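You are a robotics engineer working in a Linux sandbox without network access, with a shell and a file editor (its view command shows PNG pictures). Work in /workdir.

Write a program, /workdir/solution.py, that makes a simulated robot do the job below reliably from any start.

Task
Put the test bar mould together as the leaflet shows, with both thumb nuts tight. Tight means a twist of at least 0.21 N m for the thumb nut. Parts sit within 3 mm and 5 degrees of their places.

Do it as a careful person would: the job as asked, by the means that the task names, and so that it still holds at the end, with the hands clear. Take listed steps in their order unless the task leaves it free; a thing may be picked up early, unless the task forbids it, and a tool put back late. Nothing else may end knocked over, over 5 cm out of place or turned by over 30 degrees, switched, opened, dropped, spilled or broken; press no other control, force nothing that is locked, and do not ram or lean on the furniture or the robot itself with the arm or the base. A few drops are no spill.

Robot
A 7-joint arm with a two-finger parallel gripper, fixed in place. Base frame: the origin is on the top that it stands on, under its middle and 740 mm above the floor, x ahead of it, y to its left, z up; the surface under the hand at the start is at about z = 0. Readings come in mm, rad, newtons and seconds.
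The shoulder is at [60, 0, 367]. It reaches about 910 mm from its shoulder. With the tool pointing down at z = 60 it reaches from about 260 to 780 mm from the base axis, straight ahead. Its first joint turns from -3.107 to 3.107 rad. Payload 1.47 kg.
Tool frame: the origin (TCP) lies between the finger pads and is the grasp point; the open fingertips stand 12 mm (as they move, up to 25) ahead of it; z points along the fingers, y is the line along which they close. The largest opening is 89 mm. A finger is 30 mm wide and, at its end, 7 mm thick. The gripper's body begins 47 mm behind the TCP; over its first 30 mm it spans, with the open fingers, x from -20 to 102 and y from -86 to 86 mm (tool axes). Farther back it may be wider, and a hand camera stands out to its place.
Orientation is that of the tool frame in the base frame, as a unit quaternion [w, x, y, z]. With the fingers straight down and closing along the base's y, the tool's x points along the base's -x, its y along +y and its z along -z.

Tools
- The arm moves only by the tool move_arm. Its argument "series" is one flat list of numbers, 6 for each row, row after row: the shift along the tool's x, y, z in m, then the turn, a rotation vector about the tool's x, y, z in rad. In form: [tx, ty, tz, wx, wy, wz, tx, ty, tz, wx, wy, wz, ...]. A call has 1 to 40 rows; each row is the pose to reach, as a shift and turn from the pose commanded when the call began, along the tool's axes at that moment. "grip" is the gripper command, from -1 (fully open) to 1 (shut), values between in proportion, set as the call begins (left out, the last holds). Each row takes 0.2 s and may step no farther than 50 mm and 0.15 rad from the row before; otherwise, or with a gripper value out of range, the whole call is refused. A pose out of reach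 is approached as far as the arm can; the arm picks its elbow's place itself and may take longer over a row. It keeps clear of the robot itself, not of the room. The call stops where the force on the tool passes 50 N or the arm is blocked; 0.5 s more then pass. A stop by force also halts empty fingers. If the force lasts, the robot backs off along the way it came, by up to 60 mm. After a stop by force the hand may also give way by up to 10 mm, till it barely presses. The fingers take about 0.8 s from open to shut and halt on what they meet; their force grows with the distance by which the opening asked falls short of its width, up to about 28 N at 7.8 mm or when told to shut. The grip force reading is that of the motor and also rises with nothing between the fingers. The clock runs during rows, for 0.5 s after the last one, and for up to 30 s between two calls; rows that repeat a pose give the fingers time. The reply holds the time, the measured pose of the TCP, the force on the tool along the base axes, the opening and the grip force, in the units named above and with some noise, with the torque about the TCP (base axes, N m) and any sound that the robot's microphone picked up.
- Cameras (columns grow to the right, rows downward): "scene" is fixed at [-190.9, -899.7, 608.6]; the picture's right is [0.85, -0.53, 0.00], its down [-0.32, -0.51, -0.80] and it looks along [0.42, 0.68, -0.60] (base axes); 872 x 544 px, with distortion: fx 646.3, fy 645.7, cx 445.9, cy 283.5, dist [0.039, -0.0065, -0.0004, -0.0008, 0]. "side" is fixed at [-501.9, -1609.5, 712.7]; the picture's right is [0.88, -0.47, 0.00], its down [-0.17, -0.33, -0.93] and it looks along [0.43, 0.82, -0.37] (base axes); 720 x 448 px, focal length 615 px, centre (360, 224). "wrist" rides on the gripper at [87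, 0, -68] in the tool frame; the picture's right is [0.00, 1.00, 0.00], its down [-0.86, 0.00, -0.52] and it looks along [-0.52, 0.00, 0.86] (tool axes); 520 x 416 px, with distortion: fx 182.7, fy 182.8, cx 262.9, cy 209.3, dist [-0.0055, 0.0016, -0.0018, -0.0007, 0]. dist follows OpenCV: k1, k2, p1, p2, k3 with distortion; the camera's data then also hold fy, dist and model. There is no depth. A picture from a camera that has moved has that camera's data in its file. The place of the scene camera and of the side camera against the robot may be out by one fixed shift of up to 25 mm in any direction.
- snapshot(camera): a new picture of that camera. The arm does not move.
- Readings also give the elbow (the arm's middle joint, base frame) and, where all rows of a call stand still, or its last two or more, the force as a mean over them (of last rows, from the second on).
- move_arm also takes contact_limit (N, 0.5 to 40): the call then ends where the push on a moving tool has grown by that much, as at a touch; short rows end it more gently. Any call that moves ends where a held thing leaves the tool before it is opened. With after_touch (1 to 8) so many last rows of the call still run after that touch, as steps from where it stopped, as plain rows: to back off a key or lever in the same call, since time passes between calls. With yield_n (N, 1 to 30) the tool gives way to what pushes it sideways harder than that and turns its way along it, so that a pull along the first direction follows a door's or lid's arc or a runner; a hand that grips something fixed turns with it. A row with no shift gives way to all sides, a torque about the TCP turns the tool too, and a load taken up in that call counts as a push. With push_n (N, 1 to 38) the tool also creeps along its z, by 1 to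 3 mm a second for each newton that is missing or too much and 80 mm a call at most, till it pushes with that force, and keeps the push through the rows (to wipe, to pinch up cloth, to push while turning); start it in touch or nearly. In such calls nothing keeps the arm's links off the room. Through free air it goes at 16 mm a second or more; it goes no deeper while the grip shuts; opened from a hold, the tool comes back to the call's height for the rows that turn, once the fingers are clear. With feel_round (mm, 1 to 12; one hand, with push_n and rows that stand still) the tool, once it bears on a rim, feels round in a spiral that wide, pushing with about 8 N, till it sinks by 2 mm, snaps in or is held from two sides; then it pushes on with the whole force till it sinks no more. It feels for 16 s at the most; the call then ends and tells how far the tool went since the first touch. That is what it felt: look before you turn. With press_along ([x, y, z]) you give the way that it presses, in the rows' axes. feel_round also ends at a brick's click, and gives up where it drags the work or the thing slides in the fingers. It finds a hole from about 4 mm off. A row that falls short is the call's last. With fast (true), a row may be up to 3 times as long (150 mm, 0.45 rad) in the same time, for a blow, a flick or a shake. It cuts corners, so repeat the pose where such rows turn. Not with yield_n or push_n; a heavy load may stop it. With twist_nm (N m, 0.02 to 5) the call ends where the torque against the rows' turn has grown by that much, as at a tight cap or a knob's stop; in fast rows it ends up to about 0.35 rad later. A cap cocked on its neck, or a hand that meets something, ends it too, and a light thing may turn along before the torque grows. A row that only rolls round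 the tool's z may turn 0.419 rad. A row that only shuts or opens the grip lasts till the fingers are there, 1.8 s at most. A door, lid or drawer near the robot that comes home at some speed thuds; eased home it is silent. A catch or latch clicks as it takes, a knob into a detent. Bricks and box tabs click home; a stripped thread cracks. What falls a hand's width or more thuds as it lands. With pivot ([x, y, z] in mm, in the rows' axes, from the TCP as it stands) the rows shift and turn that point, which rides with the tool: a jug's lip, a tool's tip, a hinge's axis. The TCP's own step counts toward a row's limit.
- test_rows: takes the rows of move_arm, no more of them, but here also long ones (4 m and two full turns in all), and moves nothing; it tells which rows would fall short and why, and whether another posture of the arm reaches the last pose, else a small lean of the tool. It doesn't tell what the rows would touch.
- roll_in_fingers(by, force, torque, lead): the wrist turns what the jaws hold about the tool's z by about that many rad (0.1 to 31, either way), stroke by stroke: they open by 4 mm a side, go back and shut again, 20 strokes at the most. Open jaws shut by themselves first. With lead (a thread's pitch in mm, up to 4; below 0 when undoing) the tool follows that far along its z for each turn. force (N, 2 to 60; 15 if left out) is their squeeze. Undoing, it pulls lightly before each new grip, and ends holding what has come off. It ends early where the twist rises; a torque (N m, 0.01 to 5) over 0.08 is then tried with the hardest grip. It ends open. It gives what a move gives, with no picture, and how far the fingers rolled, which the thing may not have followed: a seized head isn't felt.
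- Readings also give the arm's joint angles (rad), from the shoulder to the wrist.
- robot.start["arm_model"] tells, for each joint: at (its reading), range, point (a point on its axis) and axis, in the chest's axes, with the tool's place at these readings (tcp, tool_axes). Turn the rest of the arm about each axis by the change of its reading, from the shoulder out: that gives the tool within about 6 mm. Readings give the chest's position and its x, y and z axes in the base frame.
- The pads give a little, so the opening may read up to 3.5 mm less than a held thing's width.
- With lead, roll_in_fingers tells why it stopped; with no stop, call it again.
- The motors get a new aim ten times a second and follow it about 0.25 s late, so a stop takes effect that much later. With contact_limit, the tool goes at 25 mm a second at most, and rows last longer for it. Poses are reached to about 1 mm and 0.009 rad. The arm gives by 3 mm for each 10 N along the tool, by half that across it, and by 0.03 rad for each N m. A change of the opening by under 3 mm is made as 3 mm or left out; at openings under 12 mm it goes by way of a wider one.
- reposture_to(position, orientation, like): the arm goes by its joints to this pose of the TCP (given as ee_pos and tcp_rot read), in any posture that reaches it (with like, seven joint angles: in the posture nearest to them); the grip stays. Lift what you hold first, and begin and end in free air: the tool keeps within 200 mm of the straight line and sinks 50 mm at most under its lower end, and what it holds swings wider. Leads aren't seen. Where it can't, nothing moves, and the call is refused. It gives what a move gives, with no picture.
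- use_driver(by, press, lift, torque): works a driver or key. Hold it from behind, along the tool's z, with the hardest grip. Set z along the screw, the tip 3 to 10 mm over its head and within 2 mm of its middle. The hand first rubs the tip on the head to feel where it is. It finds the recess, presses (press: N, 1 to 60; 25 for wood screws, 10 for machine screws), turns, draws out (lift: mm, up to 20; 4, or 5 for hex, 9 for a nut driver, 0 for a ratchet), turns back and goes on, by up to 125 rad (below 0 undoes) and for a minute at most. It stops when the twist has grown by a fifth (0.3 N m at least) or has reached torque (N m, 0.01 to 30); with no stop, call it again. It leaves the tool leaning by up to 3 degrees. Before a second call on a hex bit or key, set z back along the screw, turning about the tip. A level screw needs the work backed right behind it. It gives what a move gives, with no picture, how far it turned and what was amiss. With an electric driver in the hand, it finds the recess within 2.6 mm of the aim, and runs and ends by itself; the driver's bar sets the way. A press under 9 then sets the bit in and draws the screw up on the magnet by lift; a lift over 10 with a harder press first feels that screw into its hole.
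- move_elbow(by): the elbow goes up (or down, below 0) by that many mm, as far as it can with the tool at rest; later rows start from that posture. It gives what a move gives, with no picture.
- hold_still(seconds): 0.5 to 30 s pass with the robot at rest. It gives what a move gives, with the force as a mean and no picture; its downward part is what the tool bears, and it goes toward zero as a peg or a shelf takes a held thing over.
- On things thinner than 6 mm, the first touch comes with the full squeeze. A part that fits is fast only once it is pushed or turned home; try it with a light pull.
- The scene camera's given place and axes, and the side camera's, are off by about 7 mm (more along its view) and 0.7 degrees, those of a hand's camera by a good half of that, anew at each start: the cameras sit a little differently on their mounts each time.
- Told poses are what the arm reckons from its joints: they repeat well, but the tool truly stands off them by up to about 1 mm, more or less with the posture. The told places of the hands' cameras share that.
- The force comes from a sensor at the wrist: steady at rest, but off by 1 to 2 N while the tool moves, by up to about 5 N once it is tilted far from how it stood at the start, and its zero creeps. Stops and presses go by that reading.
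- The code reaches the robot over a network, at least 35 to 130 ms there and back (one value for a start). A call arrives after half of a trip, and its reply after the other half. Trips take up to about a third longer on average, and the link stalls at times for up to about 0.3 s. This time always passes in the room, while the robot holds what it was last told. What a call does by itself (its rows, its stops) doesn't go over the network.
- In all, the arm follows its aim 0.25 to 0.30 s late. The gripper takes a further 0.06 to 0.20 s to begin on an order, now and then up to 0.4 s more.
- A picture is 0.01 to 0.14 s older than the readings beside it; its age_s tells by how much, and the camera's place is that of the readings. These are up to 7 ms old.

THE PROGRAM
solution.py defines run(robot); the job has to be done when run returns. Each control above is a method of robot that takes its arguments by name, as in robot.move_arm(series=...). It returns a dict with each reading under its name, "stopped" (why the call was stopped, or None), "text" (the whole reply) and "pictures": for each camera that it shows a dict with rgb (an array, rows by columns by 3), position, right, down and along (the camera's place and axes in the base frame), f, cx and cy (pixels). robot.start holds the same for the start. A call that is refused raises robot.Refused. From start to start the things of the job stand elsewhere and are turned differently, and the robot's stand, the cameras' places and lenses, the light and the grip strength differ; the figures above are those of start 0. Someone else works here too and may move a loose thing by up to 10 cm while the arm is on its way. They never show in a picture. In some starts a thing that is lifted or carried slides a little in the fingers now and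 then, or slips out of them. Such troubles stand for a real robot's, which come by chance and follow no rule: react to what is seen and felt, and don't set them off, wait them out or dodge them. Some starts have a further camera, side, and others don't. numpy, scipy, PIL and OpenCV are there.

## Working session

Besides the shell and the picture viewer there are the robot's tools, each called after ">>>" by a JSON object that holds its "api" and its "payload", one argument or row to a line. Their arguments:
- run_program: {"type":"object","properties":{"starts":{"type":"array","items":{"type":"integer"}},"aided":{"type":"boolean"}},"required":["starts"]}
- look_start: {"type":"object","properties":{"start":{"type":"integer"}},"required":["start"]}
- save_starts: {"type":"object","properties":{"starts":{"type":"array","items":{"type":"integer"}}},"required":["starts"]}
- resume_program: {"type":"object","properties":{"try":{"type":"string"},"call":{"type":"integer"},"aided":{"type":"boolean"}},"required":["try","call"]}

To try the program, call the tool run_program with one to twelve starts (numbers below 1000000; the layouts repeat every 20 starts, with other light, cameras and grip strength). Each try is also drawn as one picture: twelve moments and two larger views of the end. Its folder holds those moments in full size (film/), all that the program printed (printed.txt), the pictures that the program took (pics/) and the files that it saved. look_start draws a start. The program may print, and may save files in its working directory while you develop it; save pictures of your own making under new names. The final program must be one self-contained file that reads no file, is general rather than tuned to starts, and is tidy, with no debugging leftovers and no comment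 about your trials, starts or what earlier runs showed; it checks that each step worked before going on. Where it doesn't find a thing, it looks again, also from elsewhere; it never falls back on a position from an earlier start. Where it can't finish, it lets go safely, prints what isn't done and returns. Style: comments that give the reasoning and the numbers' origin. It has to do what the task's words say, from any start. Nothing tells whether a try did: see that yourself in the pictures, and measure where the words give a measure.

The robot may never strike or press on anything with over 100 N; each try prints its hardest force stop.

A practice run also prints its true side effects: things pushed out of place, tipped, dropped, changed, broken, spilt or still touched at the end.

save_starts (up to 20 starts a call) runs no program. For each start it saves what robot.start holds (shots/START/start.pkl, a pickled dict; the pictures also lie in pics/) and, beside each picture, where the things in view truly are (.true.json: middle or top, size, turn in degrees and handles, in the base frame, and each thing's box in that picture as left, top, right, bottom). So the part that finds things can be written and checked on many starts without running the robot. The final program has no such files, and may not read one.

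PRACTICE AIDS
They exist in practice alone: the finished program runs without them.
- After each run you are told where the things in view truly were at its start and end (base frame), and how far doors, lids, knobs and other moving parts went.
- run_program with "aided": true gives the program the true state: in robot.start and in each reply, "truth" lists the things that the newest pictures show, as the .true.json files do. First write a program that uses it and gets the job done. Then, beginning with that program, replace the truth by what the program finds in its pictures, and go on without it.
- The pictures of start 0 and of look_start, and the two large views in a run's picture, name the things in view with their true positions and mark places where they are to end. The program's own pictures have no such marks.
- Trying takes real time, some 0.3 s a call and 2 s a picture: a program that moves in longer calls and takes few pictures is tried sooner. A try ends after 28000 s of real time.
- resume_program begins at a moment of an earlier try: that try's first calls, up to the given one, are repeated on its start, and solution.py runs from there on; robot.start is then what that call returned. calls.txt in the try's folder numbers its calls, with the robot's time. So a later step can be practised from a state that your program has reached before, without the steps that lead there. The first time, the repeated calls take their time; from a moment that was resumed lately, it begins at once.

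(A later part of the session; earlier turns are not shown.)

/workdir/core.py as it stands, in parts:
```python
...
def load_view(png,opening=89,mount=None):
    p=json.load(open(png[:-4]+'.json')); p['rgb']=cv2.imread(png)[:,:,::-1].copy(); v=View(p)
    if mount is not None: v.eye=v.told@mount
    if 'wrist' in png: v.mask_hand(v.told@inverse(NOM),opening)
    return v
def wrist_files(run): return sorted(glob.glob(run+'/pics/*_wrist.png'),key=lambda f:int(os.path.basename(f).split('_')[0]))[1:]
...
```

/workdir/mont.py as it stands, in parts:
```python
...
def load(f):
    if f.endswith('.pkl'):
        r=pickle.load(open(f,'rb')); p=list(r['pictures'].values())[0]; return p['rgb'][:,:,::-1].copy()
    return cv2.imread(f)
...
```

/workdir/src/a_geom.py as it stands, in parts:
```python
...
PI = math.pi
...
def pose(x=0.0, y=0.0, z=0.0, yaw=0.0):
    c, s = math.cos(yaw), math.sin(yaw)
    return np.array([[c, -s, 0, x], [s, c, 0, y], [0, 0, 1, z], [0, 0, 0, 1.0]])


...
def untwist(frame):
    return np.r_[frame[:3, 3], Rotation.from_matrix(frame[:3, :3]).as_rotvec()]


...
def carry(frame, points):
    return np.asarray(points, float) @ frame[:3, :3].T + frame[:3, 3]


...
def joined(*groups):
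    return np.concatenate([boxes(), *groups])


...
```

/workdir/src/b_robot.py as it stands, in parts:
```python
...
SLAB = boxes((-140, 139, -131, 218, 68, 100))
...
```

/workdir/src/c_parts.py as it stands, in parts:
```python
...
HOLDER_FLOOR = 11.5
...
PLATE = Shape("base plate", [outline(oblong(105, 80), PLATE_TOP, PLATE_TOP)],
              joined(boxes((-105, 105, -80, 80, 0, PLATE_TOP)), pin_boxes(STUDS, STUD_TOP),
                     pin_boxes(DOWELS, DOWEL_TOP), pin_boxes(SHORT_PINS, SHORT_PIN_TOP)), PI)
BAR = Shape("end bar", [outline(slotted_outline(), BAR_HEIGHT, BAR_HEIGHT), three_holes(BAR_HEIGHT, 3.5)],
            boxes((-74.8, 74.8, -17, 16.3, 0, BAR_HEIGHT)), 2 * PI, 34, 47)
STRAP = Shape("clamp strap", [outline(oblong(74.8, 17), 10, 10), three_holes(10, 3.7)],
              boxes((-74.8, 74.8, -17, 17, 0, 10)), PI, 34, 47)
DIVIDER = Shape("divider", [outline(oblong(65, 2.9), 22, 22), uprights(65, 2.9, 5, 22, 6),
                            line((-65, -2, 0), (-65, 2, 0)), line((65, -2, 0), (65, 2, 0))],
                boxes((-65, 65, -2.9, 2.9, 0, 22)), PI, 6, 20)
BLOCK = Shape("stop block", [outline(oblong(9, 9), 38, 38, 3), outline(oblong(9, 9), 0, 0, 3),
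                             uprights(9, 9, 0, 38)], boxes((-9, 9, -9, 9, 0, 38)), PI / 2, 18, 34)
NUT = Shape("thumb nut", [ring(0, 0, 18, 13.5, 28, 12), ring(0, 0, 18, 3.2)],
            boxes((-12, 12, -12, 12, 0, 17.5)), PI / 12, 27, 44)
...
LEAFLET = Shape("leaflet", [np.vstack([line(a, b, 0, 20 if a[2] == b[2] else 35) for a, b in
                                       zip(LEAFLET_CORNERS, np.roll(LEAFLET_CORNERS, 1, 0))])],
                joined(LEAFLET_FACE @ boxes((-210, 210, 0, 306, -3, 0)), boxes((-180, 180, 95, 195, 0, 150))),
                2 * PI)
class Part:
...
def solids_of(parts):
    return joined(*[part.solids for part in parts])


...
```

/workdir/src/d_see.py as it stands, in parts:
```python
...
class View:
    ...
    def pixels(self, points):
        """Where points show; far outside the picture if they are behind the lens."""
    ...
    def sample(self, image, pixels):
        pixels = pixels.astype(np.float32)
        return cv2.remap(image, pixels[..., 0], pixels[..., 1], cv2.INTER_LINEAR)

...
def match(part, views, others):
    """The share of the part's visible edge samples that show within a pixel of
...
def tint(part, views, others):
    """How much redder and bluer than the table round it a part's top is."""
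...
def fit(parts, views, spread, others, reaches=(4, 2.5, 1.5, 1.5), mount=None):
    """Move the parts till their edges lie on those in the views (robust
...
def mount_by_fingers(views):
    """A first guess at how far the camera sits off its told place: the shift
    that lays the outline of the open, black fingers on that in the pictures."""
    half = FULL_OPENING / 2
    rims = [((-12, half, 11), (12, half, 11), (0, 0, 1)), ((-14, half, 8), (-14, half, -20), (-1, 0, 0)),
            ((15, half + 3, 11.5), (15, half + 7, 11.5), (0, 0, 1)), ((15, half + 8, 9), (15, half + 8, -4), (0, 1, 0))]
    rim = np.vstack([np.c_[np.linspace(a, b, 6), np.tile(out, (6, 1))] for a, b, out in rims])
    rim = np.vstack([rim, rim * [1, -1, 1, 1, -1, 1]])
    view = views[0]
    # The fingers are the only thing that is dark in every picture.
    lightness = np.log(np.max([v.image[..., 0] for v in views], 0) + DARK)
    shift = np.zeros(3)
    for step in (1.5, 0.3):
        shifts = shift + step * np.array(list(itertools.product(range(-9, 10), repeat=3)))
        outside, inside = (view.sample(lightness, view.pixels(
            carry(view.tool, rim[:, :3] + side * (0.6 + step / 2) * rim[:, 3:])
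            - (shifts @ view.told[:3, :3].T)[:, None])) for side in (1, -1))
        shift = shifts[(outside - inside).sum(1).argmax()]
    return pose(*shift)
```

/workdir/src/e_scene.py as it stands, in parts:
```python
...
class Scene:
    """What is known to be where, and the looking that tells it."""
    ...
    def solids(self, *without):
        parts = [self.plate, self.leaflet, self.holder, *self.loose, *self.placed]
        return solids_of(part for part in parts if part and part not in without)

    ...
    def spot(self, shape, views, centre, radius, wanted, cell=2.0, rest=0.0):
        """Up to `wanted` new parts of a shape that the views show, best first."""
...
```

>>> {"api": "run_program", "payload": {
  "starts": [0,1,2,3,4,5,6,7,8,9,10,11],
  "aided": true
}}

```text
start 0: the program ran to its end; ended at 45 s after 23 calls; force stops 0; side effects: none; picture: runs/008_start0/film.png
truly, at the start (base frame, mm): slotted end bar middle [190.0, -66.0, 11.0], turned -88.0 degrees; clamp strap middle [366.0, 59.0, 5.0], turned -90.0 degrees; slotted end bar middle [243.0, -5.0, 11.0], turned -89.0 degrees; clamp strap middle [321.0, 147.0, 5.0], turned -98.0 degrees; divider strip middle [261.0, -468.0, 23.0], turned -82.0 degrees; divider strip middle [293.0, -463.0, 23.0], turned -82.0 degrees; divider strip middle [325.0, -459.0, 23.0], turned -82.0 degrees; divider strip middle [356.0, -454.0, 23.0], turned -82.0 degrees; divider strip middle [388.0, -450.0, 23.0], turned -82.0 degrees; stop block middle [199.0, -500.0, 19.0], turned -119.0 degrees; stop block middle [139.0, -530.0, 19.0], turned -117.0 degrees; stop block middle [241.0, -569.0, 19.0], turned -57.0 degrees; thumb nut middle [195.0, -652.0, 9.0], turned -110.0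 degrees; thumb nut middle [356.0, -587.0, 9.0], turned -82.0 degrees; mould base plate middle [240.0, -250.0, 33.0], turned -90.0 degrees; divider holder middle [325.0, -459.0, 10.0], turned -82.0 degrees
truly, at the end (base frame, mm): slotted end bar middle [190.0, -66.0, 11.0], turned -88.0 degrees; clamp strap middle [366.0, 59.0, 5.0], turned -90.0 degrees; slotted end bar middle [243.0, -5.0, 11.0], turned -89.0 degrees; clamp strap middle [321.0, 147.0, 5.0], turned -98.0 degrees; divider strip middle [261.0, -468.0, 23.0], turned -82.0 degrees; divider strip middle [293.0, -463.0, 23.0], turned -82.0 degrees; divider strip middle [325.0, -459.0, 23.0], turned -82.0 degrees; divider strip middle [356.0, -454.0, 23.0], turned -82.0 degrees; divider strip middle [388.0, -450.0, 23.0], turned -82.0 degrees; stop block middle [199.0, -500.0, 19.0], turned -119.0 degrees; stop block middle [139.0, -530.0, 19.0], turned -117.0 degrees; stop block middle [241.0, -569.0, 19.0], turned -57.0 degrees; thumb nut middle [195.0, -652.0, 9.0], turned -110.0 degrees; thumb nut middle [356.0, -587.0, 9.0], turned -82.0 degrees; mould base plate middle [240.0, -250.0, 33.0], turned -90.0 degrees
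plate [ 241.6  -249.45    0.      0.     -0.      1.57] leaflet [ 477.53 -314.22    0.      0.     -0.     -1.61] [ 3.215e+00 -1.461e+00 -3.634e+00 -3.000e-03  1.000e-03 -2.000e-03]
[ 8.6623e+01 -2.6000e-02 -6.7854e+01 -4.2600e-01 -4.2500e-01  1.5280e+00]

start 1: the program ran to its end; ended at 50 s after 23 calls; force stops 0; side effects: none; picture: runs/008_start1/film.png
truly, at the start (base frame, mm): slotted end bar middle [186.0, 310.0, 11.0], turned -85.0 degrees; clamp strap middle [159.0, 467.0, 5.0], turned -90.0 degrees; slotted end bar middle [251.0, 387.0, 11.0], turned -96.0 degrees; clamp strap middle [172.0, 535.0, 5.0], turned -101.0 degrees; divider strip middle [233.0, -84.0, 23.0], turned -101.0 degrees; divider strip middle [265.0, -91.0, 23.0], turned -101.0 degrees; divider strip middle [296.0, -97.0, 23.0], turned -101.0 degrees; divider strip middle [328.0, -103.0, 23.0], turned -101.0 degrees; divider strip middle [359.0, -110.0, 23.0], turned -101.0 degrees; stop block middle [163.0, -212.0, 19.0], turned -99.0 degrees; stop block middle [139.0, -153.0, 19.0], turned -91.0 degrees; stop block middle [267.0, -203.0, 19.0], turned -54.0 degrees; thumb nut middle [84.0, -198.0, 9.0], turned -54.0 degrees; thumb nut middle [332.0, -281.0, 9.0], turned -67.0 degrees; leaflet middle [493.0, 218.0, 133.0], turned -99.0 degrees; divider holder middle [296.0, -97.0, 10.0], turned -101.0 degrees
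truly, at the end (base frame, mm): slotted end bar middle [186.0, 310.0, 11.0], turned -85.0 degrees; clamp strap middle [159.0, 467.0, 5.0], turned -90.0 degrees; slotted end bar middle [251.0, 387.0, 11.0], turned -96.0 degrees; clamp strap middle [172.0, 535.0, 5.0], turned -101.0 degrees; divider strip middle [233.0, -84.0, 23.0], turned -101.0 degrees; divider strip middle [265.0, -91.0, 23.0], turned -101.0 degrees; divider strip middle [296.0, -97.0, 23.0], turned -101.0 degrees; divider strip middle [328.0, -103.0, 23.0], turned -101.0 degrees; divider strip middle [359.0, -110.0, 23.0], turned -101.0 degrees; stop block middle [163.0, -212.0, 19.0], turned -99.0 degrees; stop block middle [139.0, -153.0, 19.0], turned -91.0 degrees; stop block middle [267.0, -203.0, 19.0], turned -54.0 degrees; thumb nut middle [84.0, -198.0, 9.0], turned -54.0 degrees; thumb nut middle [332.0, -281.0, 9.0], turned -67.0 degrees; mould base plate middle [240.0, 150.0, 33.0], turned -90.0 degrees; leaflet middle [493.0, 218.0, 133.0], turned -99.0 degrees
plate [237.95 148.47   0.    -0.     0.     1.57] leaflet [395.54 231.34   0.    -0.    -0.    -1.72] [ 4.508e+00  1.849e+00 -6.920e-01 -1.000e-03 -2.000e-03 -6.000e-03]
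[ 86.503   0.135 -68.005  -0.426  -0.426   1.528]

start 2: the program ran to its end; ended at 47 s after 23 calls; force stops 0; side effects: none; picture: runs/008_start2/film.png
truly, at the start (base frame, mm): slotted end bar middle [344.0, 231.0, 11.0], turned -87.0 degrees; clamp strap middle [352.0, 356.0, 5.0], turned -79.0 degrees; slotted end bar middle [171.0, 287.0, 11.0], turned -71.0 degrees; clamp strap middle [141.0, 416.0, 5.0], turned -82.0 degrees; divider strip middle [89.0, -215.0, 23.0], turned -68.0 degrees; divider strip middle [119.0, -203.0, 23.0], turned -68.0 degrees; divider strip middle [148.0, -191.0, 23.0], turned -68.0 degrees; divider strip middle [178.0, -179.0, 23.0], turned -68.0 degrees; divider strip middle [208.0, -168.0, 23.0], turned -68.0 degrees; stop block middle [134.0, -332.0, 19.0], turned -118.0 degrees; stop block middle [181.0, -322.0, 19.0], turned -92.0 degrees; stop block middle [356.0, -236.0, 19.0], turned -66.0 degrees; thumb nut middle [84.0, -352.0, 9.0], turned -97.0 degrees; thumb nut middle [369.0, -337.0, 9.0], turned -90.0 degrees; leaflet middle [587.0, 104.0, 133.0], turned -85.0 degrees; mould base plate middle [240.0, 50.0, 33.0], turned -90.0 degrees
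truly, at the end (base frame, mm): slotted end bar middle [344.0, 231.0, 11.0], turned -87.0 degrees; clamp strap middle [352.0, 356.0, 5.0], turned -79.0 degrees; slotted end bar middle [171.0, 287.0, 11.0], turned -71.0 degrees; clamp strap middle [141.0, 416.0, 5.0], turned -82.0 degrees; divider strip middle [89.0, -215.0, 23.0], turned -68.0 degrees; divider strip middle [119.0, -203.0, 23.0], turned -68.0 degrees; divider strip middle [148.0, -191.0, 23.0], turned -68.0 degrees; divider strip middle [178.0, -179.0, 23.0], turned -68.0 degrees; divider strip middle [208.0, -168.0, 23.0], turned -68.0 degrees; stop block middle [134.0, -332.0, 19.0], turned -118.0 degrees; stop block middle [181.0, -322.0, 19.0], turned -92.0 degrees; stop block middle [356.0, -236.0, 19.0], turned -66.0 degrees; thumb nut middle [84.0, -352.0, 9.0], turned -97.0 degrees; thumb nut middle [369.0, -337.0, 9.0], turned -90.0 degrees; mould base plate middle [240.0, 50.0, 33.0], turned -90.0 degrees
plate [237.76  49.33  -0.     0.     0.     1.58] leaflet [490.94 101.32   0.     0.     0.    -1.47] [-2.605 -0.406 -1.944 -0.003  0.005  0.   ]
[ 86.611   0.104 -67.949  -0.426  -0.426   1.528]

start 3: the program ran to its end; ended at 49 s after 23 calls; force stops 0; side effects: none; picture: runs/008_start3/film.png
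truly, at the start (base frame, mm): slotted end bar middle [205.0, -96.0, 11.0], turned -96.0 degrees; clamp strap middle [249.0, 45.0, 5.0], turned -97.0 degrees; slotted end bar middle [262.0, -30.0, 11.0], turned -86.0 degrees; clamp strap middle [200.0, 140.0, 5.0], turned -59.0 degrees; divider strip middle [229.0, -492.0, 23.0], turned -92.0 degrees; divider strip middle [260.0, -493.0, 23.0], turned -92.0 degrees; divider strip middle [292.0, -494.0, 23.0], turned -92.0 degrees; divider strip middle [324.0, -495.0, 23.0], turned -92.0 degrees; divider strip middle [356.0, -496.0, 23.0], turned -92.0 degrees; stop block middle [104.0, -627.0, 19.0], turned -83.0 degrees; stop block middle [184.0, -642.0, 19.0], turned -68.0 degrees; stop block middle [407.0, -574.0, 19.0], turned -53.0 degrees; thumb nut middle [317.0, -651.0, 9.0], turned -66.0 degrees; thumb nut middle [159.0, -550.0, 9.0], turned -100.0 degrees; divider holder middle [292.0, -494.0, 10.0], turned -92.0 degrees; mould base plate middle [240.0, -250.0, 33.0], turned -90.0 degrees
truly, at the end (base frame, mm): slotted end bar middle [205.0, -96.0, 11.0], turned -96.0 degrees; clamp strap middle [249.0, 45.0, 5.0], turned -97.0 degrees; slotted end bar middle [262.0, -30.0, 11.0], turned -86.0 degrees; clamp strap middle [200.0, 140.0, 5.0], turned -59.0 degrees; divider strip middle [229.0, -492.0, 23.0], turned -92.0 degrees; divider strip middle [260.0, -493.0, 23.0], turned -92.0 degrees; divider strip middle [292.0, -494.0, 23.0], turned -92.0 degrees; divider strip middle [324.0, -495.0, 23.0], turned -92.0 degrees; divider strip middle [356.0, -496.0, 23.0], turned -92.0 degrees; stop block middle [104.0, -627.0, 19.0], turned -83.0 degrees; stop block middle [184.0, -642.0, 19.0], turned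 -68.0 degrees; stop block middle [407.0, -574.0, 19.0], turned -53.0 degrees; thumb nut middle [317.0, -651.0, 9.0], turned -66.0 degrees; thumb nut middle [159.0, -550.0, 9.0], turned -100.0 degrees; leaflet middle [586.0, -114.0, 133.0], turned -94.0 degrees; mould base plate middle [240.0, -250.0, 33.0], turned -90.0 degrees
plate [ 240.57 -249.53    0.     -0.     -0.      1.57] leaflet [ 492.73 -107.96    0.      0.     -0.     -1.65] [-3.073e+00 -7.870e-01  5.983e+00  2.000e-03  0.000e+00 -0.000e+00]
[ 86.568   0.091 -67.879  -0.425  -0.426   1.529]

start 4: the program ran to its end; ended at 43 s after 23 calls; force stops 0; side effects: none; picture: runs/008_start4/film.png
truly, at the start (base frame, mm): slotted end bar middle [312.0, 6.0, 11.0], turned -101.0 degrees; clamp strap middle [214.0, 175.0, 5.0], turned -89.0 degrees; slotted end bar middle [241.0, 94.0, 11.0], turned -75.0 degrees; clamp strap middle [124.0, 260.0, 5.0], turned -104.0 degrees; divider strip middle [273.0, -381.0, 23.0], turned -85.0 degrees; divider strip middle [305.0, -378.0, 23.0], turned -85.0 degrees; divider strip middle [337.0, -376.0, 23.0], turned -85.0 degrees; divider strip middle [369.0, -373.0, 23.0], turned -85.0 degrees; divider strip middle [401.0, -370.0, 23.0], turned -85.0 degrees; stop block middle [153.0, -511.0, 19.0], turned -63.0 degrees; stop block middle [222.0, -522.0, 19.0], turned -99.0 degrees; stop block middle [203.0, -447.0, 19.0], turned -104.0 degrees; thumb nut middle [44.0, -527.0, 9.0], turned -123.0 degrees; thumb nut middle [331.0, -560.0, 9.0], turned -93.0 degrees; leaflet middle [561.0, -135.0, 133.0], turned -90.0 degrees; mould base plate middle [240.0, -150.0, 33.0], turned -90.0 degrees
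truly, at the end (base frame, mm): slotted end bar middle [312.0, 6.0, 11.0], turned -101.0 degrees; clamp strap middle [214.0, 175.0, 5.0], turned -89.0 degrees; slotted end bar middle [241.0, 94.0, 11.0], turned -75.0 degrees; clamp strap middle [124.0, 260.0, 5.0], turned -104.0 degrees; divider strip middle [273.0, -381.0, 23.0], turned -85.0 degrees; divider strip middle [305.0, -378.0, 23.0], turned -85.0 degrees; divider strip middle [337.0, -376.0, 23.0], turned -85.0 degrees; divider strip middle [369.0, -373.0, 23.0], turned -85.0 degrees; divider strip middle [401.0, -370.0, 23.0], turned -85.0 degrees; stop block middle [153.0, -511.0, 19.0], turned -63.0 degrees; stop block middle [222.0, -522.0, 19.0], turned -99.0 degrees; stop block middle [203.0, -447.0, 19.0], turned -104.0 degrees; thumb nut middle [44.0, -527.0, 9.0], turned -123.0 degrees; thumb nut middle [331.0, -560.0, 9.0], turned -93.0 degrees; mould base plate middle [240.0, -150.0, 33.0], turned -90.0 degrees
plate [ 241.45 -149.14   -0.     -0.     -0.      1.57] leaflet [ 467.2  -131.39   -0.      0.     -0.     -1.57] [ 2.435e+00 -3.480e-01 -6.640e-01 -4.000e-03  1.000e-03 -4.000e-03]
[ 8.6671e+01  3.8000e-02 -6.7924e+01 -4.2500e-01 -4.2600e-01  1.5290e+00]

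start 5: the program ran to its end; ended at 45 s after 23 calls; force stops 0; side effects: none; picture: runs/008_start5/film.png
truly, at the start (base frame, mm): slotted end bar middle [692.0, -320.0, 11.0], turned -180.0 degrees; clamp strap middle [758.0, -130.0, 5.0], turned 150.0 degrees; slotted end bar middle [775.0, -309.0, 11.0], turned -173.0 degrees; clamp strap middle [870.0, -105.0, 5.0], turned 162.0 degrees; divider strip middle [322.0, -263.0, 23.0], turned -164.0 degrees; divider strip middle [331.0, -294.0, 23.0], turned -164.0 degrees; divider strip middle [340.0, -325.0, 23.0], turned -164.0 degrees; divider strip middle [348.0, -355.0, 23.0], turned -164.0 degrees; divider strip middle [357.0, -386.0, 23.0], turned -164.0 degrees; stop block middle [185.0, -157.0, 19.0], turned -176.0 degrees; stop block middle [281.0, -157.0, 19.0], turned -169.0 degrees; stop block middle [192.0, -231.0, 19.0], turned 173.0 degrees; thumb nut middle [93.0, -315.0, 9.0], turned -156.0 degrees; thumb nut middle [118.0, -237.0, 9.0], turned 158.0 degrees; divider holder middle [340.0, -325.0, 10.0], turned -164.0 degrees
truly, at the end (base frame, mm): slotted end bar middle [692.0, -320.0, 11.0], turned -180.0 degrees; clamp strap middle [758.0, -130.0, 5.0], turned 150.0 degrees; slotted end bar middle [775.0, -309.0, 11.0], turned -173.0 degrees; clamp strap middle [870.0, -105.0, 5.0], turned 162.0 degrees; divider strip middle [322.0, -263.0, 23.0], turned -164.0 degrees; divider strip middle [331.0, -294.0, 23.0], turned -164.0 degrees; divider strip middle [340.0, -325.0, 23.0], turned -164.0 degrees; divider strip middle [348.0, -355.0, 23.0], turned -164.0 degrees; divider strip middle [357.0, -386.0, 23.0], turned -164.0 degrees; stop block middle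 [185.0, -157.0, 19.0], turned -176.0 degrees; stop block middle [281.0, -157.0, 19.0], turned -169.0 degrees; stop block middle [192.0, -231.0, 19.0], turned 173.0 degrees; thumb nut middle [93.0, -315.0, 9.0], turned -156.0 degrees; thumb nut middle [118.0, -237.0, 9.0], turned 158.0 degrees; divider holder middle [340.0, -325.0, 10.0], turned -164.0 degrees; mould base plate middle [550.0, -240.0, 33.0], turned 180.0 degrees
plate [ 551.28 -241.06   -0.     -0.      0.      3.14] leaflet [ 617.15 -491.23   -0.      0.     -0.     -3.11] [-3.400e-01  1.577e+00 -9.440e+00 -4.000e-03  1.000e-03  2.000e-03]
[ 86.561   0.103 -67.945  -0.425  -0.425   1.528]

start 6: the program ran to its end; ended at 45 s after 23 calls; force stops 0; side effects: none; picture: runs/008_start6/film.png
truly, at the start (base frame, mm): slotted end bar middle [202.0, -77.0, 11.0], turned -100.0 degrees; clamp strap middle [239.0, 72.0, 5.0], turned -95.0 degrees; slotted end bar middle [264.0, 11.0, 11.0], turned -89.0 degrees; clamp strap middle [271.0, 178.0, 5.0], turned -67.0 degrees; divider strip middle [85.0, -432.0, 23.0], turned -125.0 degrees; divider strip middle [111.0, -451.0, 23.0], turned -125.0 degrees; divider strip middle [137.0, -469.0, 23.0], turned -125.0 degrees; divider strip middle [164.0, -488.0, 23.0], turned -125.0 degrees; divider strip middle [190.0, -506.0, 23.0], turned -125.0 degrees; stop block middle [171.0, -601.0, 19.0], turned -67.0 degrees; stop block middle [354.0, -544.0, 19.0], turned -87.0 degrees; stop block middle [265.0, -477.0, 19.0], turned -102.0 degrees; thumb nut middle [192.0, -711.0, 9.0], turned -106.0 degrees; thumb nut middle [300.0, -550.0, 9.0], turned -108.0 degrees; mould base plate middle [240.0, -250.0, 33.0], turned -90.0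 degrees; divider holder middle [137.0, -469.0, 10.0], turned -125.0 degrees
truly, at the end (base frame, mm): slotted end bar middle [202.0, -77.0, 11.0], turned -100.0 degrees; clamp strap middle [239.0, 72.0, 5.0], turned -95.0 degrees; slotted end bar middle [264.0, 11.0, 11.0], turned -89.0 degrees; clamp strap middle [271.0, 178.0, 5.0], turned -67.0 degrees; divider strip middle [85.0, -432.0, 23.0], turned -125.0 degrees; divider strip middle [111.0, -451.0, 23.0], turned -125.0 degrees; divider strip middle [137.0, -469.0, 23.0], turned -125.0 degrees; divider strip middle [164.0, -488.0, 23.0], turned -125.0 degrees; divider strip middle [190.0, -506.0, 23.0], turned -125.0 degrees; stop block middle [171.0, -601.0, 19.0], turned -67.0 degrees; stop block middle [354.0, -544.0, 19.0], turned -87.0 degrees; stop block middle [265.0, -477.0, 19.0], turned -102.0 degrees; thumb nut middle [192.0, -711.0, 9.0], turned -106.0 degrees; thumb nut middle [300.0, -550.0, 9.0], turned -108.0 degrees; leaflet middle [528.0, -119.0, 133.0], turned -94.0 degrees; mould base plate middle [240.0, -250.0, 33.0], turned -90.0 degrees
plate [ 240.69 -249.44    0.     -0.     -0.      1.57] leaflet [ 435.41 -111.86   -0.      0.      0.     -1.65] [-3.0560e+00 -4.3060e+00  1.3849e+01 -0.0000e+00 -0.0000e+00  3.0000e-03]
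[ 8.6568e+01 -3.9000e-02 -6.7800e+01 -4.2600e-01 -4.2600e-01  1.5280e+00]

start 7: the program ran to its end; ended at 47 s after 23 calls; force stops 0; side effects: none; picture: runs/008_start7/film.png
truly, at the start (base frame, mm): slotted end bar middle [201.0, 229.0, 11.0], turned -85.0 degrees; clamp strap middle [236.0, 371.0, 5.0], turned -82.0 degrees; slotted end bar middle [204.0, 306.0, 11.0], turned -86.0 degrees; clamp strap middle [165.0, 439.0, 5.0], turned -96.0 degrees; divider strip middle [247.0, -137.0, 23.0], turned -130.0 degrees; divider strip middle [272.0, -157.0, 23.0], turned -130.0 degrees; divider strip middle [296.0, -178.0, 23.0], turned -130.0 degrees; divider strip middle [321.0, -198.0, 23.0], turned -130.0 degrees; divider strip middle [345.0, -219.0, 23.0], turned -130.0 degrees; stop block middle [134.0, -262.0, 19.0], turned -124.0 degrees; stop block middle [121.0, -318.0, 19.0], turned -93.0 degrees; stop block middle [187.0, -319.0, 19.0], turned -94.0 degrees; thumb nut middle [107.0, -372.0, 9.0], turned -114.0 degrees; thumb nut middle [224.0, -405.0, 9.0], turned -64.0 degrees; leaflet middle [514.0, -75.0, 133.0], turned -91.0 degrees; divider holder middle [296.0, -178.0, 10.0], turned -130.0 degrees
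truly, at the end (base frame, mm): slotted end bar middle [201.0, 229.0, 11.0], turned -85.0 degrees; clamp strap middle [236.0, 371.0, 5.0], turned -82.0 degrees; slotted end bar middle [204.0, 306.0, 11.0], turned -86.0 degrees; clamp strap middle [165.0, 439.0, 5.0], turned -96.0 degrees; divider strip middle [247.0, -137.0, 23.0], turned -130.0 degrees; divider strip middle [272.0, -157.0, 23.0], turned -130.0 degrees; divider strip middle [296.0, -178.0, 23.0], turned -130.0 degrees; divider strip middle [321.0, -198.0, 23.0], turned -130.0 degrees; divider strip middle [345.0, -219.0, 23.0], turned -130.0 degrees; stop block middle [134.0, -262.0, 19.0], turned -124.0 degrees; stop block middle [121.0, -318.0, 19.0], turned -93.0 degrees; stop block middle [187.0, -319.0, 19.0], turned -94.0 degrees; thumb nut middle [107.0, -372.0, 9.0], turned -114.0 degrees; thumb nut middle [224.0, -405.0, 9.0], turned -64.0 degrees; mould base plate middle [240.0, 50.0, 33.0], turned -90.0 degrees
plate [239.31  51.9   -0.    -0.    -0.     1.57] leaflet [418.62 -73.19  -0.     0.    -0.    -1.58] [-2.200e-02 -1.478e+00 -2.137e+00  5.000e-03  2.000e-03 -3.000e-03]
[ 8.6539e+01  1.6000e-02 -6.7970e+01 -4.2600e-01 -4.2600e-01  1.5300e+00]

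start 8: the program ran to its end; ended at 40 s after 23 calls; force stops 0; side effects: none; picture: runs/008_start8/film.png
truly, at the start (base frame, mm): slotted end bar middle [334.0, 126.0, 11.0], turned -36.0 degrees; clamp strap middle [221.0, 173.0, 5.0], turned -32.0 degrees; slotted end bar middle [196.0, 0.0, 11.0], turned -48.0 degrees; clamp strap middle [173.0, 331.0, 5.0], turned -17.0 degrees; divider strip middle [518.0, -184.0, 23.0], turned -65.0 degrees; divider strip middle [547.0, -170.0, 23.0], turned -65.0 degrees; divider strip middle [575.0, -156.0, 23.0], turned -65.0 degrees; divider strip middle [604.0, -143.0, 23.0], turned -65.0 degrees; divider strip middle [633.0, -129.0, 23.0], turned -65.0 degrees; stop block middle [422.0, -300.0, 19.0], turned -30.0 degrees; stop block middle [619.0, -352.0, 19.0], turned -17.0 degrees; stop block middle [681.0, -85.0, 19.0], turned -41.0 degrees; thumb nut middle [526.0, -348.0, 9.0], turned -67.0 degrees; thumb nut middle [733.0, -307.0, 9.0], turned -81.0 degrees; mould base plate middle [382.0, -42.0, 33.0], turned -45.0 degrees; divider holder middle [575.0, -156.0, 10.0], turned -65.0 degrees
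truly, at the end (base frame, mm): slotted end bar middle [334.0, 126.0, 11.0], turned -36.0 degrees; clamp strap middle [221.0, 173.0, 5.0], turned -32.0 degrees; slotted end bar middle [196.0, 0.0, 11.0], turned -48.0 degrees; clamp strap middle [173.0, 331.0, 5.0], turned -17.0 degrees; divider strip middle [518.0, -184.0, 23.0], turned -65.0 degrees; divider strip middle [547.0, -170.0, 23.0], turned -65.0 degrees; divider strip middle [575.0, -156.0, 23.0], turned -65.0 degrees; divider strip middle [604.0, -143.0, 23.0], turned -65.0 degrees; divider strip middle [633.0, -129.0, 23.0], turned -65.0 degrees; stop block middle [422.0, -300.0, 19.0], turned -30.0 degrees; stop block middle [619.0, -352.0, 19.0], turned -17.0 degrees; stop block middle [681.0, -85.0, 19.0], turned -41.0 degrees; thumb nut middle [526.0, -348.0, 9.0], turned -67.0 degrees; thumb nut middle [733.0, -307.0, 9.0], turned -81.0 degrees; mould base plate middle [382.0, -42.0, 33.0], turned -45.0 degrees; leaflet middle [693.0, 132.0, 133.0], turned -40.0 degrees
plate [382.56 -42.13   0.    -0.    -0.     2.36] leaflet [631.36  62.23   0.     0.    -0.    -0.71] [-2.945e+00 -1.477e+00  2.335e+00 -2.000e-03  2.000e-03  5.000e-03]
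[ 86.624   0.096 -67.913  -0.426  -0.426   1.528]

start 9: the program ran to its end; ended at 45 s after 23 calls; force stops 0; side effects: none; picture: runs/008_start9/film.png
truly, at the start (base frame, mm): slotted end bar middle [225.0, 16.0, 11.0], turned -78.0 degrees; clamp strap middle [201.0, 165.0, 5.0], turned -92.0 degrees; slotted end bar middle [267.0, 99.0, 11.0], turned -95.0 degrees; clamp strap middle [195.0, 273.0, 5.0], turned -72.0 degrees; divider strip middle [105.0, -347.0, 23.0], turned -101.0 degrees; divider strip middle [137.0, -353.0, 23.0], turned -101.0 degrees; divider strip middle [168.0, -359.0, 23.0], turned -101.0 degrees; divider strip middle [200.0, -365.0, 23.0], turned -101.0 degrees; divider strip middle [231.0, -371.0, 23.0], turned -101.0 degrees; stop block middle [238.0, -547.0, 19.0], turned -109.0 degrees; stop block middle [181.0, -476.0, 19.0], turned -77.0 degrees; stop block middle [352.0, -477.0, 19.0], turned -70.0 degrees; thumb nut middle [167.0, -603.0, 9.0], turned -61.0 degrees; thumb nut middle [298.0, -608.0, 9.0], turned -89.0 degrees; divider holder middle [168.0, -359.0, 10.0], turned -101.0 degrees
truly, at the end (base frame, mm): slotted end bar middle [225.0, 16.0, 11.0], turned -78.0 degrees; clamp strap middle [201.0, 165.0, 5.0], turned -92.0 degrees; slotted end bar middle [267.0, 99.0, 11.0], turned -95.0 degrees; clamp strap middle [195.0, 273.0, 5.0], turned -72.0 degrees; divider strip middle [105.0, -347.0, 23.0], turned -101.0 degrees; divider strip middle [137.0, -353.0, 23.0], turned -101.0 degrees; divider strip middle [168.0, -359.0, 23.0], turned -101.0 degrees; divider strip middle [200.0, -365.0, 23.0], turned -101.0 degrees; divider strip middle [231.0, -371.0, 23.0], turned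 -101.0 degrees; stop block middle [238.0, -547.0, 19.0], turned -109.0 degrees; stop block middle [181.0, -476.0, 19.0], turned -77.0 degrees; stop block middle [352.0, -477.0, 19.0], turned -70.0 degrees; thumb nut middle [167.0, -603.0, 9.0], turned -61.0 degrees; thumb nut middle [298.0, -608.0, 9.0], turned -89.0 degrees; mould base plate middle [240.0, -150.0, 33.0], turned -90.0 degrees; leaflet middle [542.0, -96.0, 133.0], turned -71.0 degrees
plate [ 237.82 -149.58    0.     -0.     -0.      1.57] leaflet [ 449.66 -123.6     0.      0.      0.     -1.24] [-1.955e+00 -2.940e-01  2.496e+00 -2.000e-03  5.000e-03  8.000e-03]
[ 8.6439e+01 -2.9000e-02 -6.7833e+01 -4.2600e-01 -4.2600e-01  1.5280e+00]

start 10: the program ran to its end; ended at 47 s after 23 calls; force stops 0; side effects: none; picture: runs/008_start10/film.png
truly, at the start (base frame, mm): slotted end bar middle [236.0, -39.0, 11.0], turned -89.0 degrees; clamp strap middle [272.0, 123.0, 5.0], turned -88.0 degrees; slotted end bar middle [193.0, 55.0, 11.0], turned -85.0 degrees; clamp strap middle [323.0, 222.0, 5.0], turned -107.0 degrees; divider strip middle [148.0, -413.0, 23.0], turned -95.0 degrees; divider strip middle [180.0, -415.0, 23.0], turned -95.0 degrees; divider strip middle [212.0, -418.0, 23.0], turned -95.0 degrees; divider strip middle [244.0, -421.0, 23.0], turned -95.0 degrees; divider strip middle [276.0, -423.0, 23.0], turned -95.0 degrees; stop block middle [179.0, -534.0, 19.0], turned -132.0 degrees; stop block middle [203.0, -579.0, 19.0], turned -92.0 degrees; stop block middle [355.0, -533.0, 19.0], turned -47.0 degrees; thumb nut middle [54.0, -580.0, 9.0], turned -117.0 degrees; thumb nut middle [157.0, -626.0, 9.0], turned -59.0 degrees; divider holder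 middle [212.0, -418.0, 10.0], turned -95.0 degrees; leaflet middle [475.0, -280.0, 133.0], turned -84.0 degrees
truly, at the end (base frame, mm): slotted end bar middle [236.0, -39.0, 11.0], turned -89.0 degrees; clamp strap middle [272.0, 123.0, 5.0], turned -88.0 degrees; slotted end bar middle [193.0, 55.0, 11.0], turned -85.0 degrees; clamp strap middle [323.0, 222.0, 5.0], turned -107.0 degrees; divider strip middle [148.0, -413.0, 23.0], turned -95.0 degrees; divider strip middle [180.0, -415.0, 23.0], turned -95.0 degrees; divider strip middle [212.0, -418.0, 23.0], turned -95.0 degrees; divider strip middle [244.0, -421.0, 23.0], turned -95.0 degrees; divider strip middle [276.0, -423.0, 23.0], turned -95.0 degrees; stop block middle [179.0, -534.0, 19.0], turned -132.0 degrees; stop block middle [203.0, -579.0, 19.0], turned -92.0 degrees; stop block middle [355.0, -533.0, 19.0], turned -47.0 degrees; thumb nut middle [54.0, -580.0, 9.0], turned -117.0 degrees; thumb nut middle [157.0, -626.0, 9.0], turned -59.0 degrees; mould base plate middle [240.0, -200.0, 33.0], turned -90.0 degrees
plate [ 239.98 -198.69   -0.     -0.      0.      1.57] leaflet [ 379.35 -289.31    0.      0.     -0.     -1.46] [ 3.56e+00 -1.00e-01 -5.76e+00 -6.00e-03 -2.00e-03  0.00e+00]
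[ 8.6602e+01 -1.2000e-02 -6.8046e+01 -4.2600e-01 -4.2500e-01  1.5280e+00]

start 11: the program ran to its end; ended at 47 s after 23 calls; force stops 0; side effects: none; picture: runs/008_start11/film.png
truly, at the start (base frame, mm): slotted end bar middle [612.0, -341.0, 11.0], turned 135.0 degrees; clamp strap middle [804.0, -366.0, 5.0], turned 129.0 degrees; slotted end bar middle [757.0, -298.0, 11.0], turned 121.0 degrees; clamp strap middle [704.0, -504.0, 5.0], turned 108.0 degrees; divider strip middle [411.0, 13.0, 23.0], turned 120.0 degrees; divider strip middle [384.0, -3.0, 23.0], turned 120.0 degrees; divider strip middle [356.0, -19.0, 23.0], turned 120.0 degrees; divider strip middle [328.0, -35.0, 23.0], turned 120.0 degrees; divider strip middle [301.0, -51.0, 23.0], turned 120.0 degrees; stop block middle [379.0, 149.0, 19.0], turned 107.0 degrees; stop block middle [243.0, 81.0, 19.0], turned 99.0 degrees; stop block middle [207.0, -25.0, 19.0], turned -174.0 degrees; thumb nut middle [291.0, 204.0, 9.0], turned 152.0 degrees; thumb nut middle [164.0, 52.0, 9.0], turned 140.0 degrees; leaflet middle [313.0, -508.0, 133.0], turned 140.0 degrees; mould base plate middle [502.0, -205.0, 33.0], turned 135.0 degrees
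truly, at the end (base frame, mm): slotted end bar middle [612.0, -341.0, 11.0], turned 135.0 degrees; clamp strap middle [804.0, -366.0, 5.0], turned 129.0 degrees; slotted end bar middle [757.0, -298.0, 11.0], turned 121.0 degrees; clamp strap middle [704.0, -504.0, 5.0], turned 108.0 degrees; divider strip middle [411.0, 13.0, 23.0], turned 120.0 degrees; divider strip middle [384.0, -3.0, 23.0], turned 120.0 degrees; divider strip middle [356.0, -19.0, 23.0], turned 120.0 degrees; divider strip middle [328.0, -35.0, 23.0], turned 120.0 degrees; divider strip middle [301.0, -51.0, 23.0], turned 120.0 degrees; stop block middle [379.0, 149.0, 19.0], turned 107.0 degrees; stop block middle [243.0, 81.0, 19.0], turned 99.0 degrees; stop block middle [207.0, -25.0, 19.0], turned -174.0 degrees; thumb nut middle [291.0, 204.0, 9.0], turned 152.0 degrees; thumb nut middle [164.0, 52.0, 9.0], turned 140.0 degrees; divider holder middle [356.0, -19.0, 10.0], turned 120.0 degrees; mould base plate middle [502.0, -205.0, 33.0], turned 135.0 degrees
plate [ 501.42 -204.04   -0.     -0.      0.      2.36] leaflet [ 372.12 -433.57    0.      0.      0.      2.45] [-1.307e+00 -5.802e+00 -5.500e+00 -2.000e-03 -5.000e-03 -6.000e-03]
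[ 86.623   0.226 -67.729  -0.426  -0.426   1.529]
```

```bash
cd /workdir; sed -i 's/for step in (1.5, 0.3):/for step in (2.2, 0.3):/' src/d_see.py; cat >> core.py <<'E'
NAMES={'slotted end bar':BAR,'clamp strap':STRAP,'divider strip':DIVIDER,'stop block':BLOCK,'thumb nut':NUT}
PLATES={1:(240,150,-90),5:(550,-240,180),7:(240,50,-90),9:(240,-150,-90),10:(240,-200,-90),15:(240,-150,-90)}
def truth(i):
    T={}
    for c in ['scene','wrist','side']:
        for t in json.load(open(f'/workdir/shots/{i%20}/pics/000_{c}.true.json'))['things']: T[(t['name'],tuple(t['centre']))]=t
    P=[];plate=leaf=None
    for t in T.values():
        x,y=t['centre'][:2]; a=math.radians(t['yaw'])
        if t['name'] in NAMES:
            sh=NAMES[t['name']]; P.append(Part(sh,pose(x,y,HOLDER_FLOOR if sh is DIVIDER else 0,a+(PI/2 if sh in (BAR,STRAP) else 0))))
        if t['name']=='mould base plate': plate=Part(PLATE,pose(x,y,0,a))
        if t['name']=='leaflet': leaf=Part(LEAFLET,pose(x,y,0,a)@pose(0,-96.5))
    if plate is None: x,y,a=PLATES[i%20]; plate=Part(PLATE,pose(x,y,0,math.radians(a)))
    return plate,leaf,P
def start_of(run): return int(run.rstrip('/').split('start')[-1])
E
cat > t7.py <<'E'
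from core import *
import sys,time,collections
R=collections.defaultdict(list)
for run in sys.argv[1:]:
    sc=Scene(None,None); F=wrist_files(run)
    m0=mount_by_fingers([load_view(f) for f in F[:3]]); V=[load_view(f,89,m0) for f in F[:11]]
    sc.mount=m0; sc.plate=sc.spot(PLATE,V[:3],V[0].tool[:2,3],520,1,3)[0]
    m1=fit([sc.plate],V,(3,3,0,0,0,.02),SLAB,mount=m0); sc.leaflet=sc.spot(LEAFLET,V[:5],sc.plate.at[:2,3],340,1,4)[0]
    pickle.dump((m0,m1,sc.plate.at,sc.leaflet.at),open(run+'/cal.pkl','wb'))
    _,_,P=truth(start_of(run)); L=V[5:]; o=joined(SLAB,sc.solids())
    fit(P,L,(3,3,0,0,0,.03),o)
    m2=fit(P+[sc.plate],V,(3,3,0,0,0,.02),joined(SLAB,sc.leaflet.solids),(2.5,1.5,1.5),m0)
    print(run[-7:],untwist(m0)[:3],untwist(m1),untwist(m2),'%.2f'%match(sc.plate,L,o)[0])
    for p in P+[sc.plate]:
        oo=joined(o,solids_of(q for q in P if q is not p))
        R[p.shape.name].append([*match(p,L,oo),*tint(p,L,oo)])
for n,r in R.items(): print(n,np.percentile(r,[0,10,50,100],axis=0).T.round(2).tolist())
E
python3 t7.py runs/008*
```

```text
_start0 [ 2.5 -0.9 -6. ] [ 2.355 -0.991 -4.788 -0.002  0.002  0.001] [ 2.491 -0.614 -5.513 -0.003  0.003 -0.   ] 0.83
_start1 [3.5 1.6 0.9] [ 4.142  2.157  0.525 -0.    -0.001 -0.003] [ 4.213  2.785 -0.307 -0.001 -0.001 -0.003] 0.85
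start10 [ 2.8  0.9 -6.3] [ 3.807  0.733 -6.407 -0.005 -0.004  0.002] [ 3.81   0.871 -6.932 -0.007 -0.004  0.002] 0.91
start11 [-1.3 -6.  -4.8] [-0.806 -6.443 -5.124 -0.002 -0.006 -0.006] [-0.515 -5.057 -5.362 -0.001 -0.007 -0.005] 0.89
_start2 [-2.2 -0.9  0.3] [-2.194 -0.68  -0.666 -0.003  0.003  0.003] [-1.792 -0.806 -0.544 -0.005  0.002  0.004] 0.94
_start3 [-3.5 -2.5  5.9] [-3.561 -0.96   5.66   0.002  0.002 -0.002] [-3.505 -1.369  5.042  0.     0.002 -0.005] 0.93
_start4 [2.2 0.  0.3] [ 2.905 -0.612 -0.312 -0.006  0.    -0.004] [ 2.241  0.889 -1.295 -0.004  0.002 -0.004] 0.93
_start5 [ 0.   1.6 -9.4] [-0.191  2.777 -7.703 -0.002  0.004 -0.002] [ 0.197  2.005 -9.801 -0.004  0.     0.001] 0.96
_start6 [-4.4 -3.8 15.1] [-4.591 -3.347 15.041  0.001  0.003 -0.003] [-4.48  -3.065 14.185  0.001  0.004  0.001] 0.93
_start7 [-0.9 -2.5  0.3] [-0.684 -1.466 -1.132  0.006  0.003 -0.002] [-0.995 -1.273 -0.91   0.004  0.003 -0.001] 0.91
_start8 [-3.5 -2.2  2.2] [-3.359 -2.079  2.752 -0.003  0.003  0.002] [-3.259 -1.522  1.485 -0.002  0.002  0.004] 0.86
_start9 [-2.5 -0.6  3.8] [-3.333 -0.513  3.21  -0.003  0.005  0.01 ] [-2.235 -0.379  2.99  -0.003  0.003  0.008] 0.90
end bar [[0.74, 0.81, 0.92, 0.97], [408.0, 441.2, 544.0, 664.0], [-0.06, -0.05, -0.05, -0.03], [0.08, 0.08, 0.1, 0.13]]
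clamp strap [[0.83, 0.87, 0.96, 1.0], [234.0, 246.3, 359.5, 511.0], [-0.59, -0.55, -0.41, -0.35], [0.54, 0.57, 0.62, 0.7]]
divider [[0.86, 0.91, 0.96, 0.99], [142.0, 185.1, 248.5, 351.0], [-0.05, -0.04, -0.04, -0.02], [0.05, 0.06, 0.07, 0.08]]
stop block [[0.81, 0.89, 0.94, 1.0], [116.0, 129.0, 186.5, 278.0], [0.7, 0.73, 0.82, 1.23], [-0.11, -0.08, 0.02, 0.05]]
thumb nut [[0.8, 0.81, 0.91, 1.0], [68.0, 74.0, 96.0, 156.0], [0.03, 0.07, 0.12, 0.14], [-0.57, -0.51, -0.46, -0.34]]
base plate [[0.83, 0.85, 0.91, 0.96], [573.0, 600.5, 680.5, 794.0], [-0.04, -0.04, -0.04, -0.03], [0.1, 0.11, 0.12, 0.13]]
```

```bash
cd /workdir; cat > t8.py <<'E'
from core import *
import sys,mont
ims=[]
for run in sys.argv[1:]:
    m0,m1,pl,lf=pickle.load(open(run+'/cal.pkl','rb')); V=[load_view(f,89,m1) for f in wrist_files(run)[:11]]
    tp=truth(start_of(run))[0].at
    if pl[:3,0]@tp[:3,0]<0: pl=pl@pose(yaw=PI)
    xs,ys=np.meshgrid(np.arange(-100,101.),np.arange(75,-76.,-1)); E=0
    for v in V[3:5]+V[7:9]:
        e=np.sqrt(v.tensor[...,0]+v.tensor[...,2]); e=cv2.GaussianBlur(e,(0,0),1)
        E=E+np.log(.01+np.mean([v.sample(e,v.pixels(carry(pl,np.dstack([xs,ys,xs*0+z])))) for z in (19,24,29)],0))
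    E=np.exp(E/4); pk=(E==cv2.dilate(E,np.ones((15,15))))&(np.abs(xs)<56); o=np.argsort(-E[pk])[:4]
    print(run[-7:],[(int(x),int(y),round(float(e),3)) for x,y,e in zip(xs[pk][o],ys[pk][o],E[pk][o])])
E
python3 t8.py runs/008*
```

```text
_start0 [(39, -39, 0.168), (15, -12, 0.121), (-9, 13, 0.117), (-41, 75, 0.06)]
_start1 [(40, -38, 0.171), (-10, 14, 0.167), (15, -12, 0.15), (40, -75, 0.139)]
start10 [(40, -38, 0.253), (15, -12, 0.182), (-9, 14, 0.138), (-20, 75, 0.072)]
start11 [(39, -38, 0.169), (15, -12, 0.169), (-11, 15, 0.135), (-24, 75, 0.066)]
_start2 [(15, -12, 0.185), (41, -38, 0.177), (41, -75, 0.171), (-11, 15, 0.169)]
_start3 [(40, -39, 0.175), (15, -13, 0.156), (-9, 13, 0.113), (-38, 75, 0.075)]
_start4 [(40, -38, 0.216), (15, -11, 0.163), (-9, 14, 0.133), (-37, 75, 0.048)]
_start5 [(40, -39, 0.201), (15, -13, 0.161), (43, 75, 0.134), (26, 75, 0.131)]
_start6 [(40, -39, 0.21), (15, -13, 0.161), (-10, 13, 0.131), (-46, 75, 0.085)]
_start7 [(41, -38, 0.251), (15, -11, 0.245), (-11, 15, 0.203), (47, -75, 0.168)]
_start8 [(39, -38, 0.183), (14, -12, 0.14), (-11, 14, 0.132), (42, 75, 0.066)]
_start9 [(41, -38, 0.233), (15, -12, 0.194), (-9, 14, 0.171), (55, 75, 0.048)]
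```

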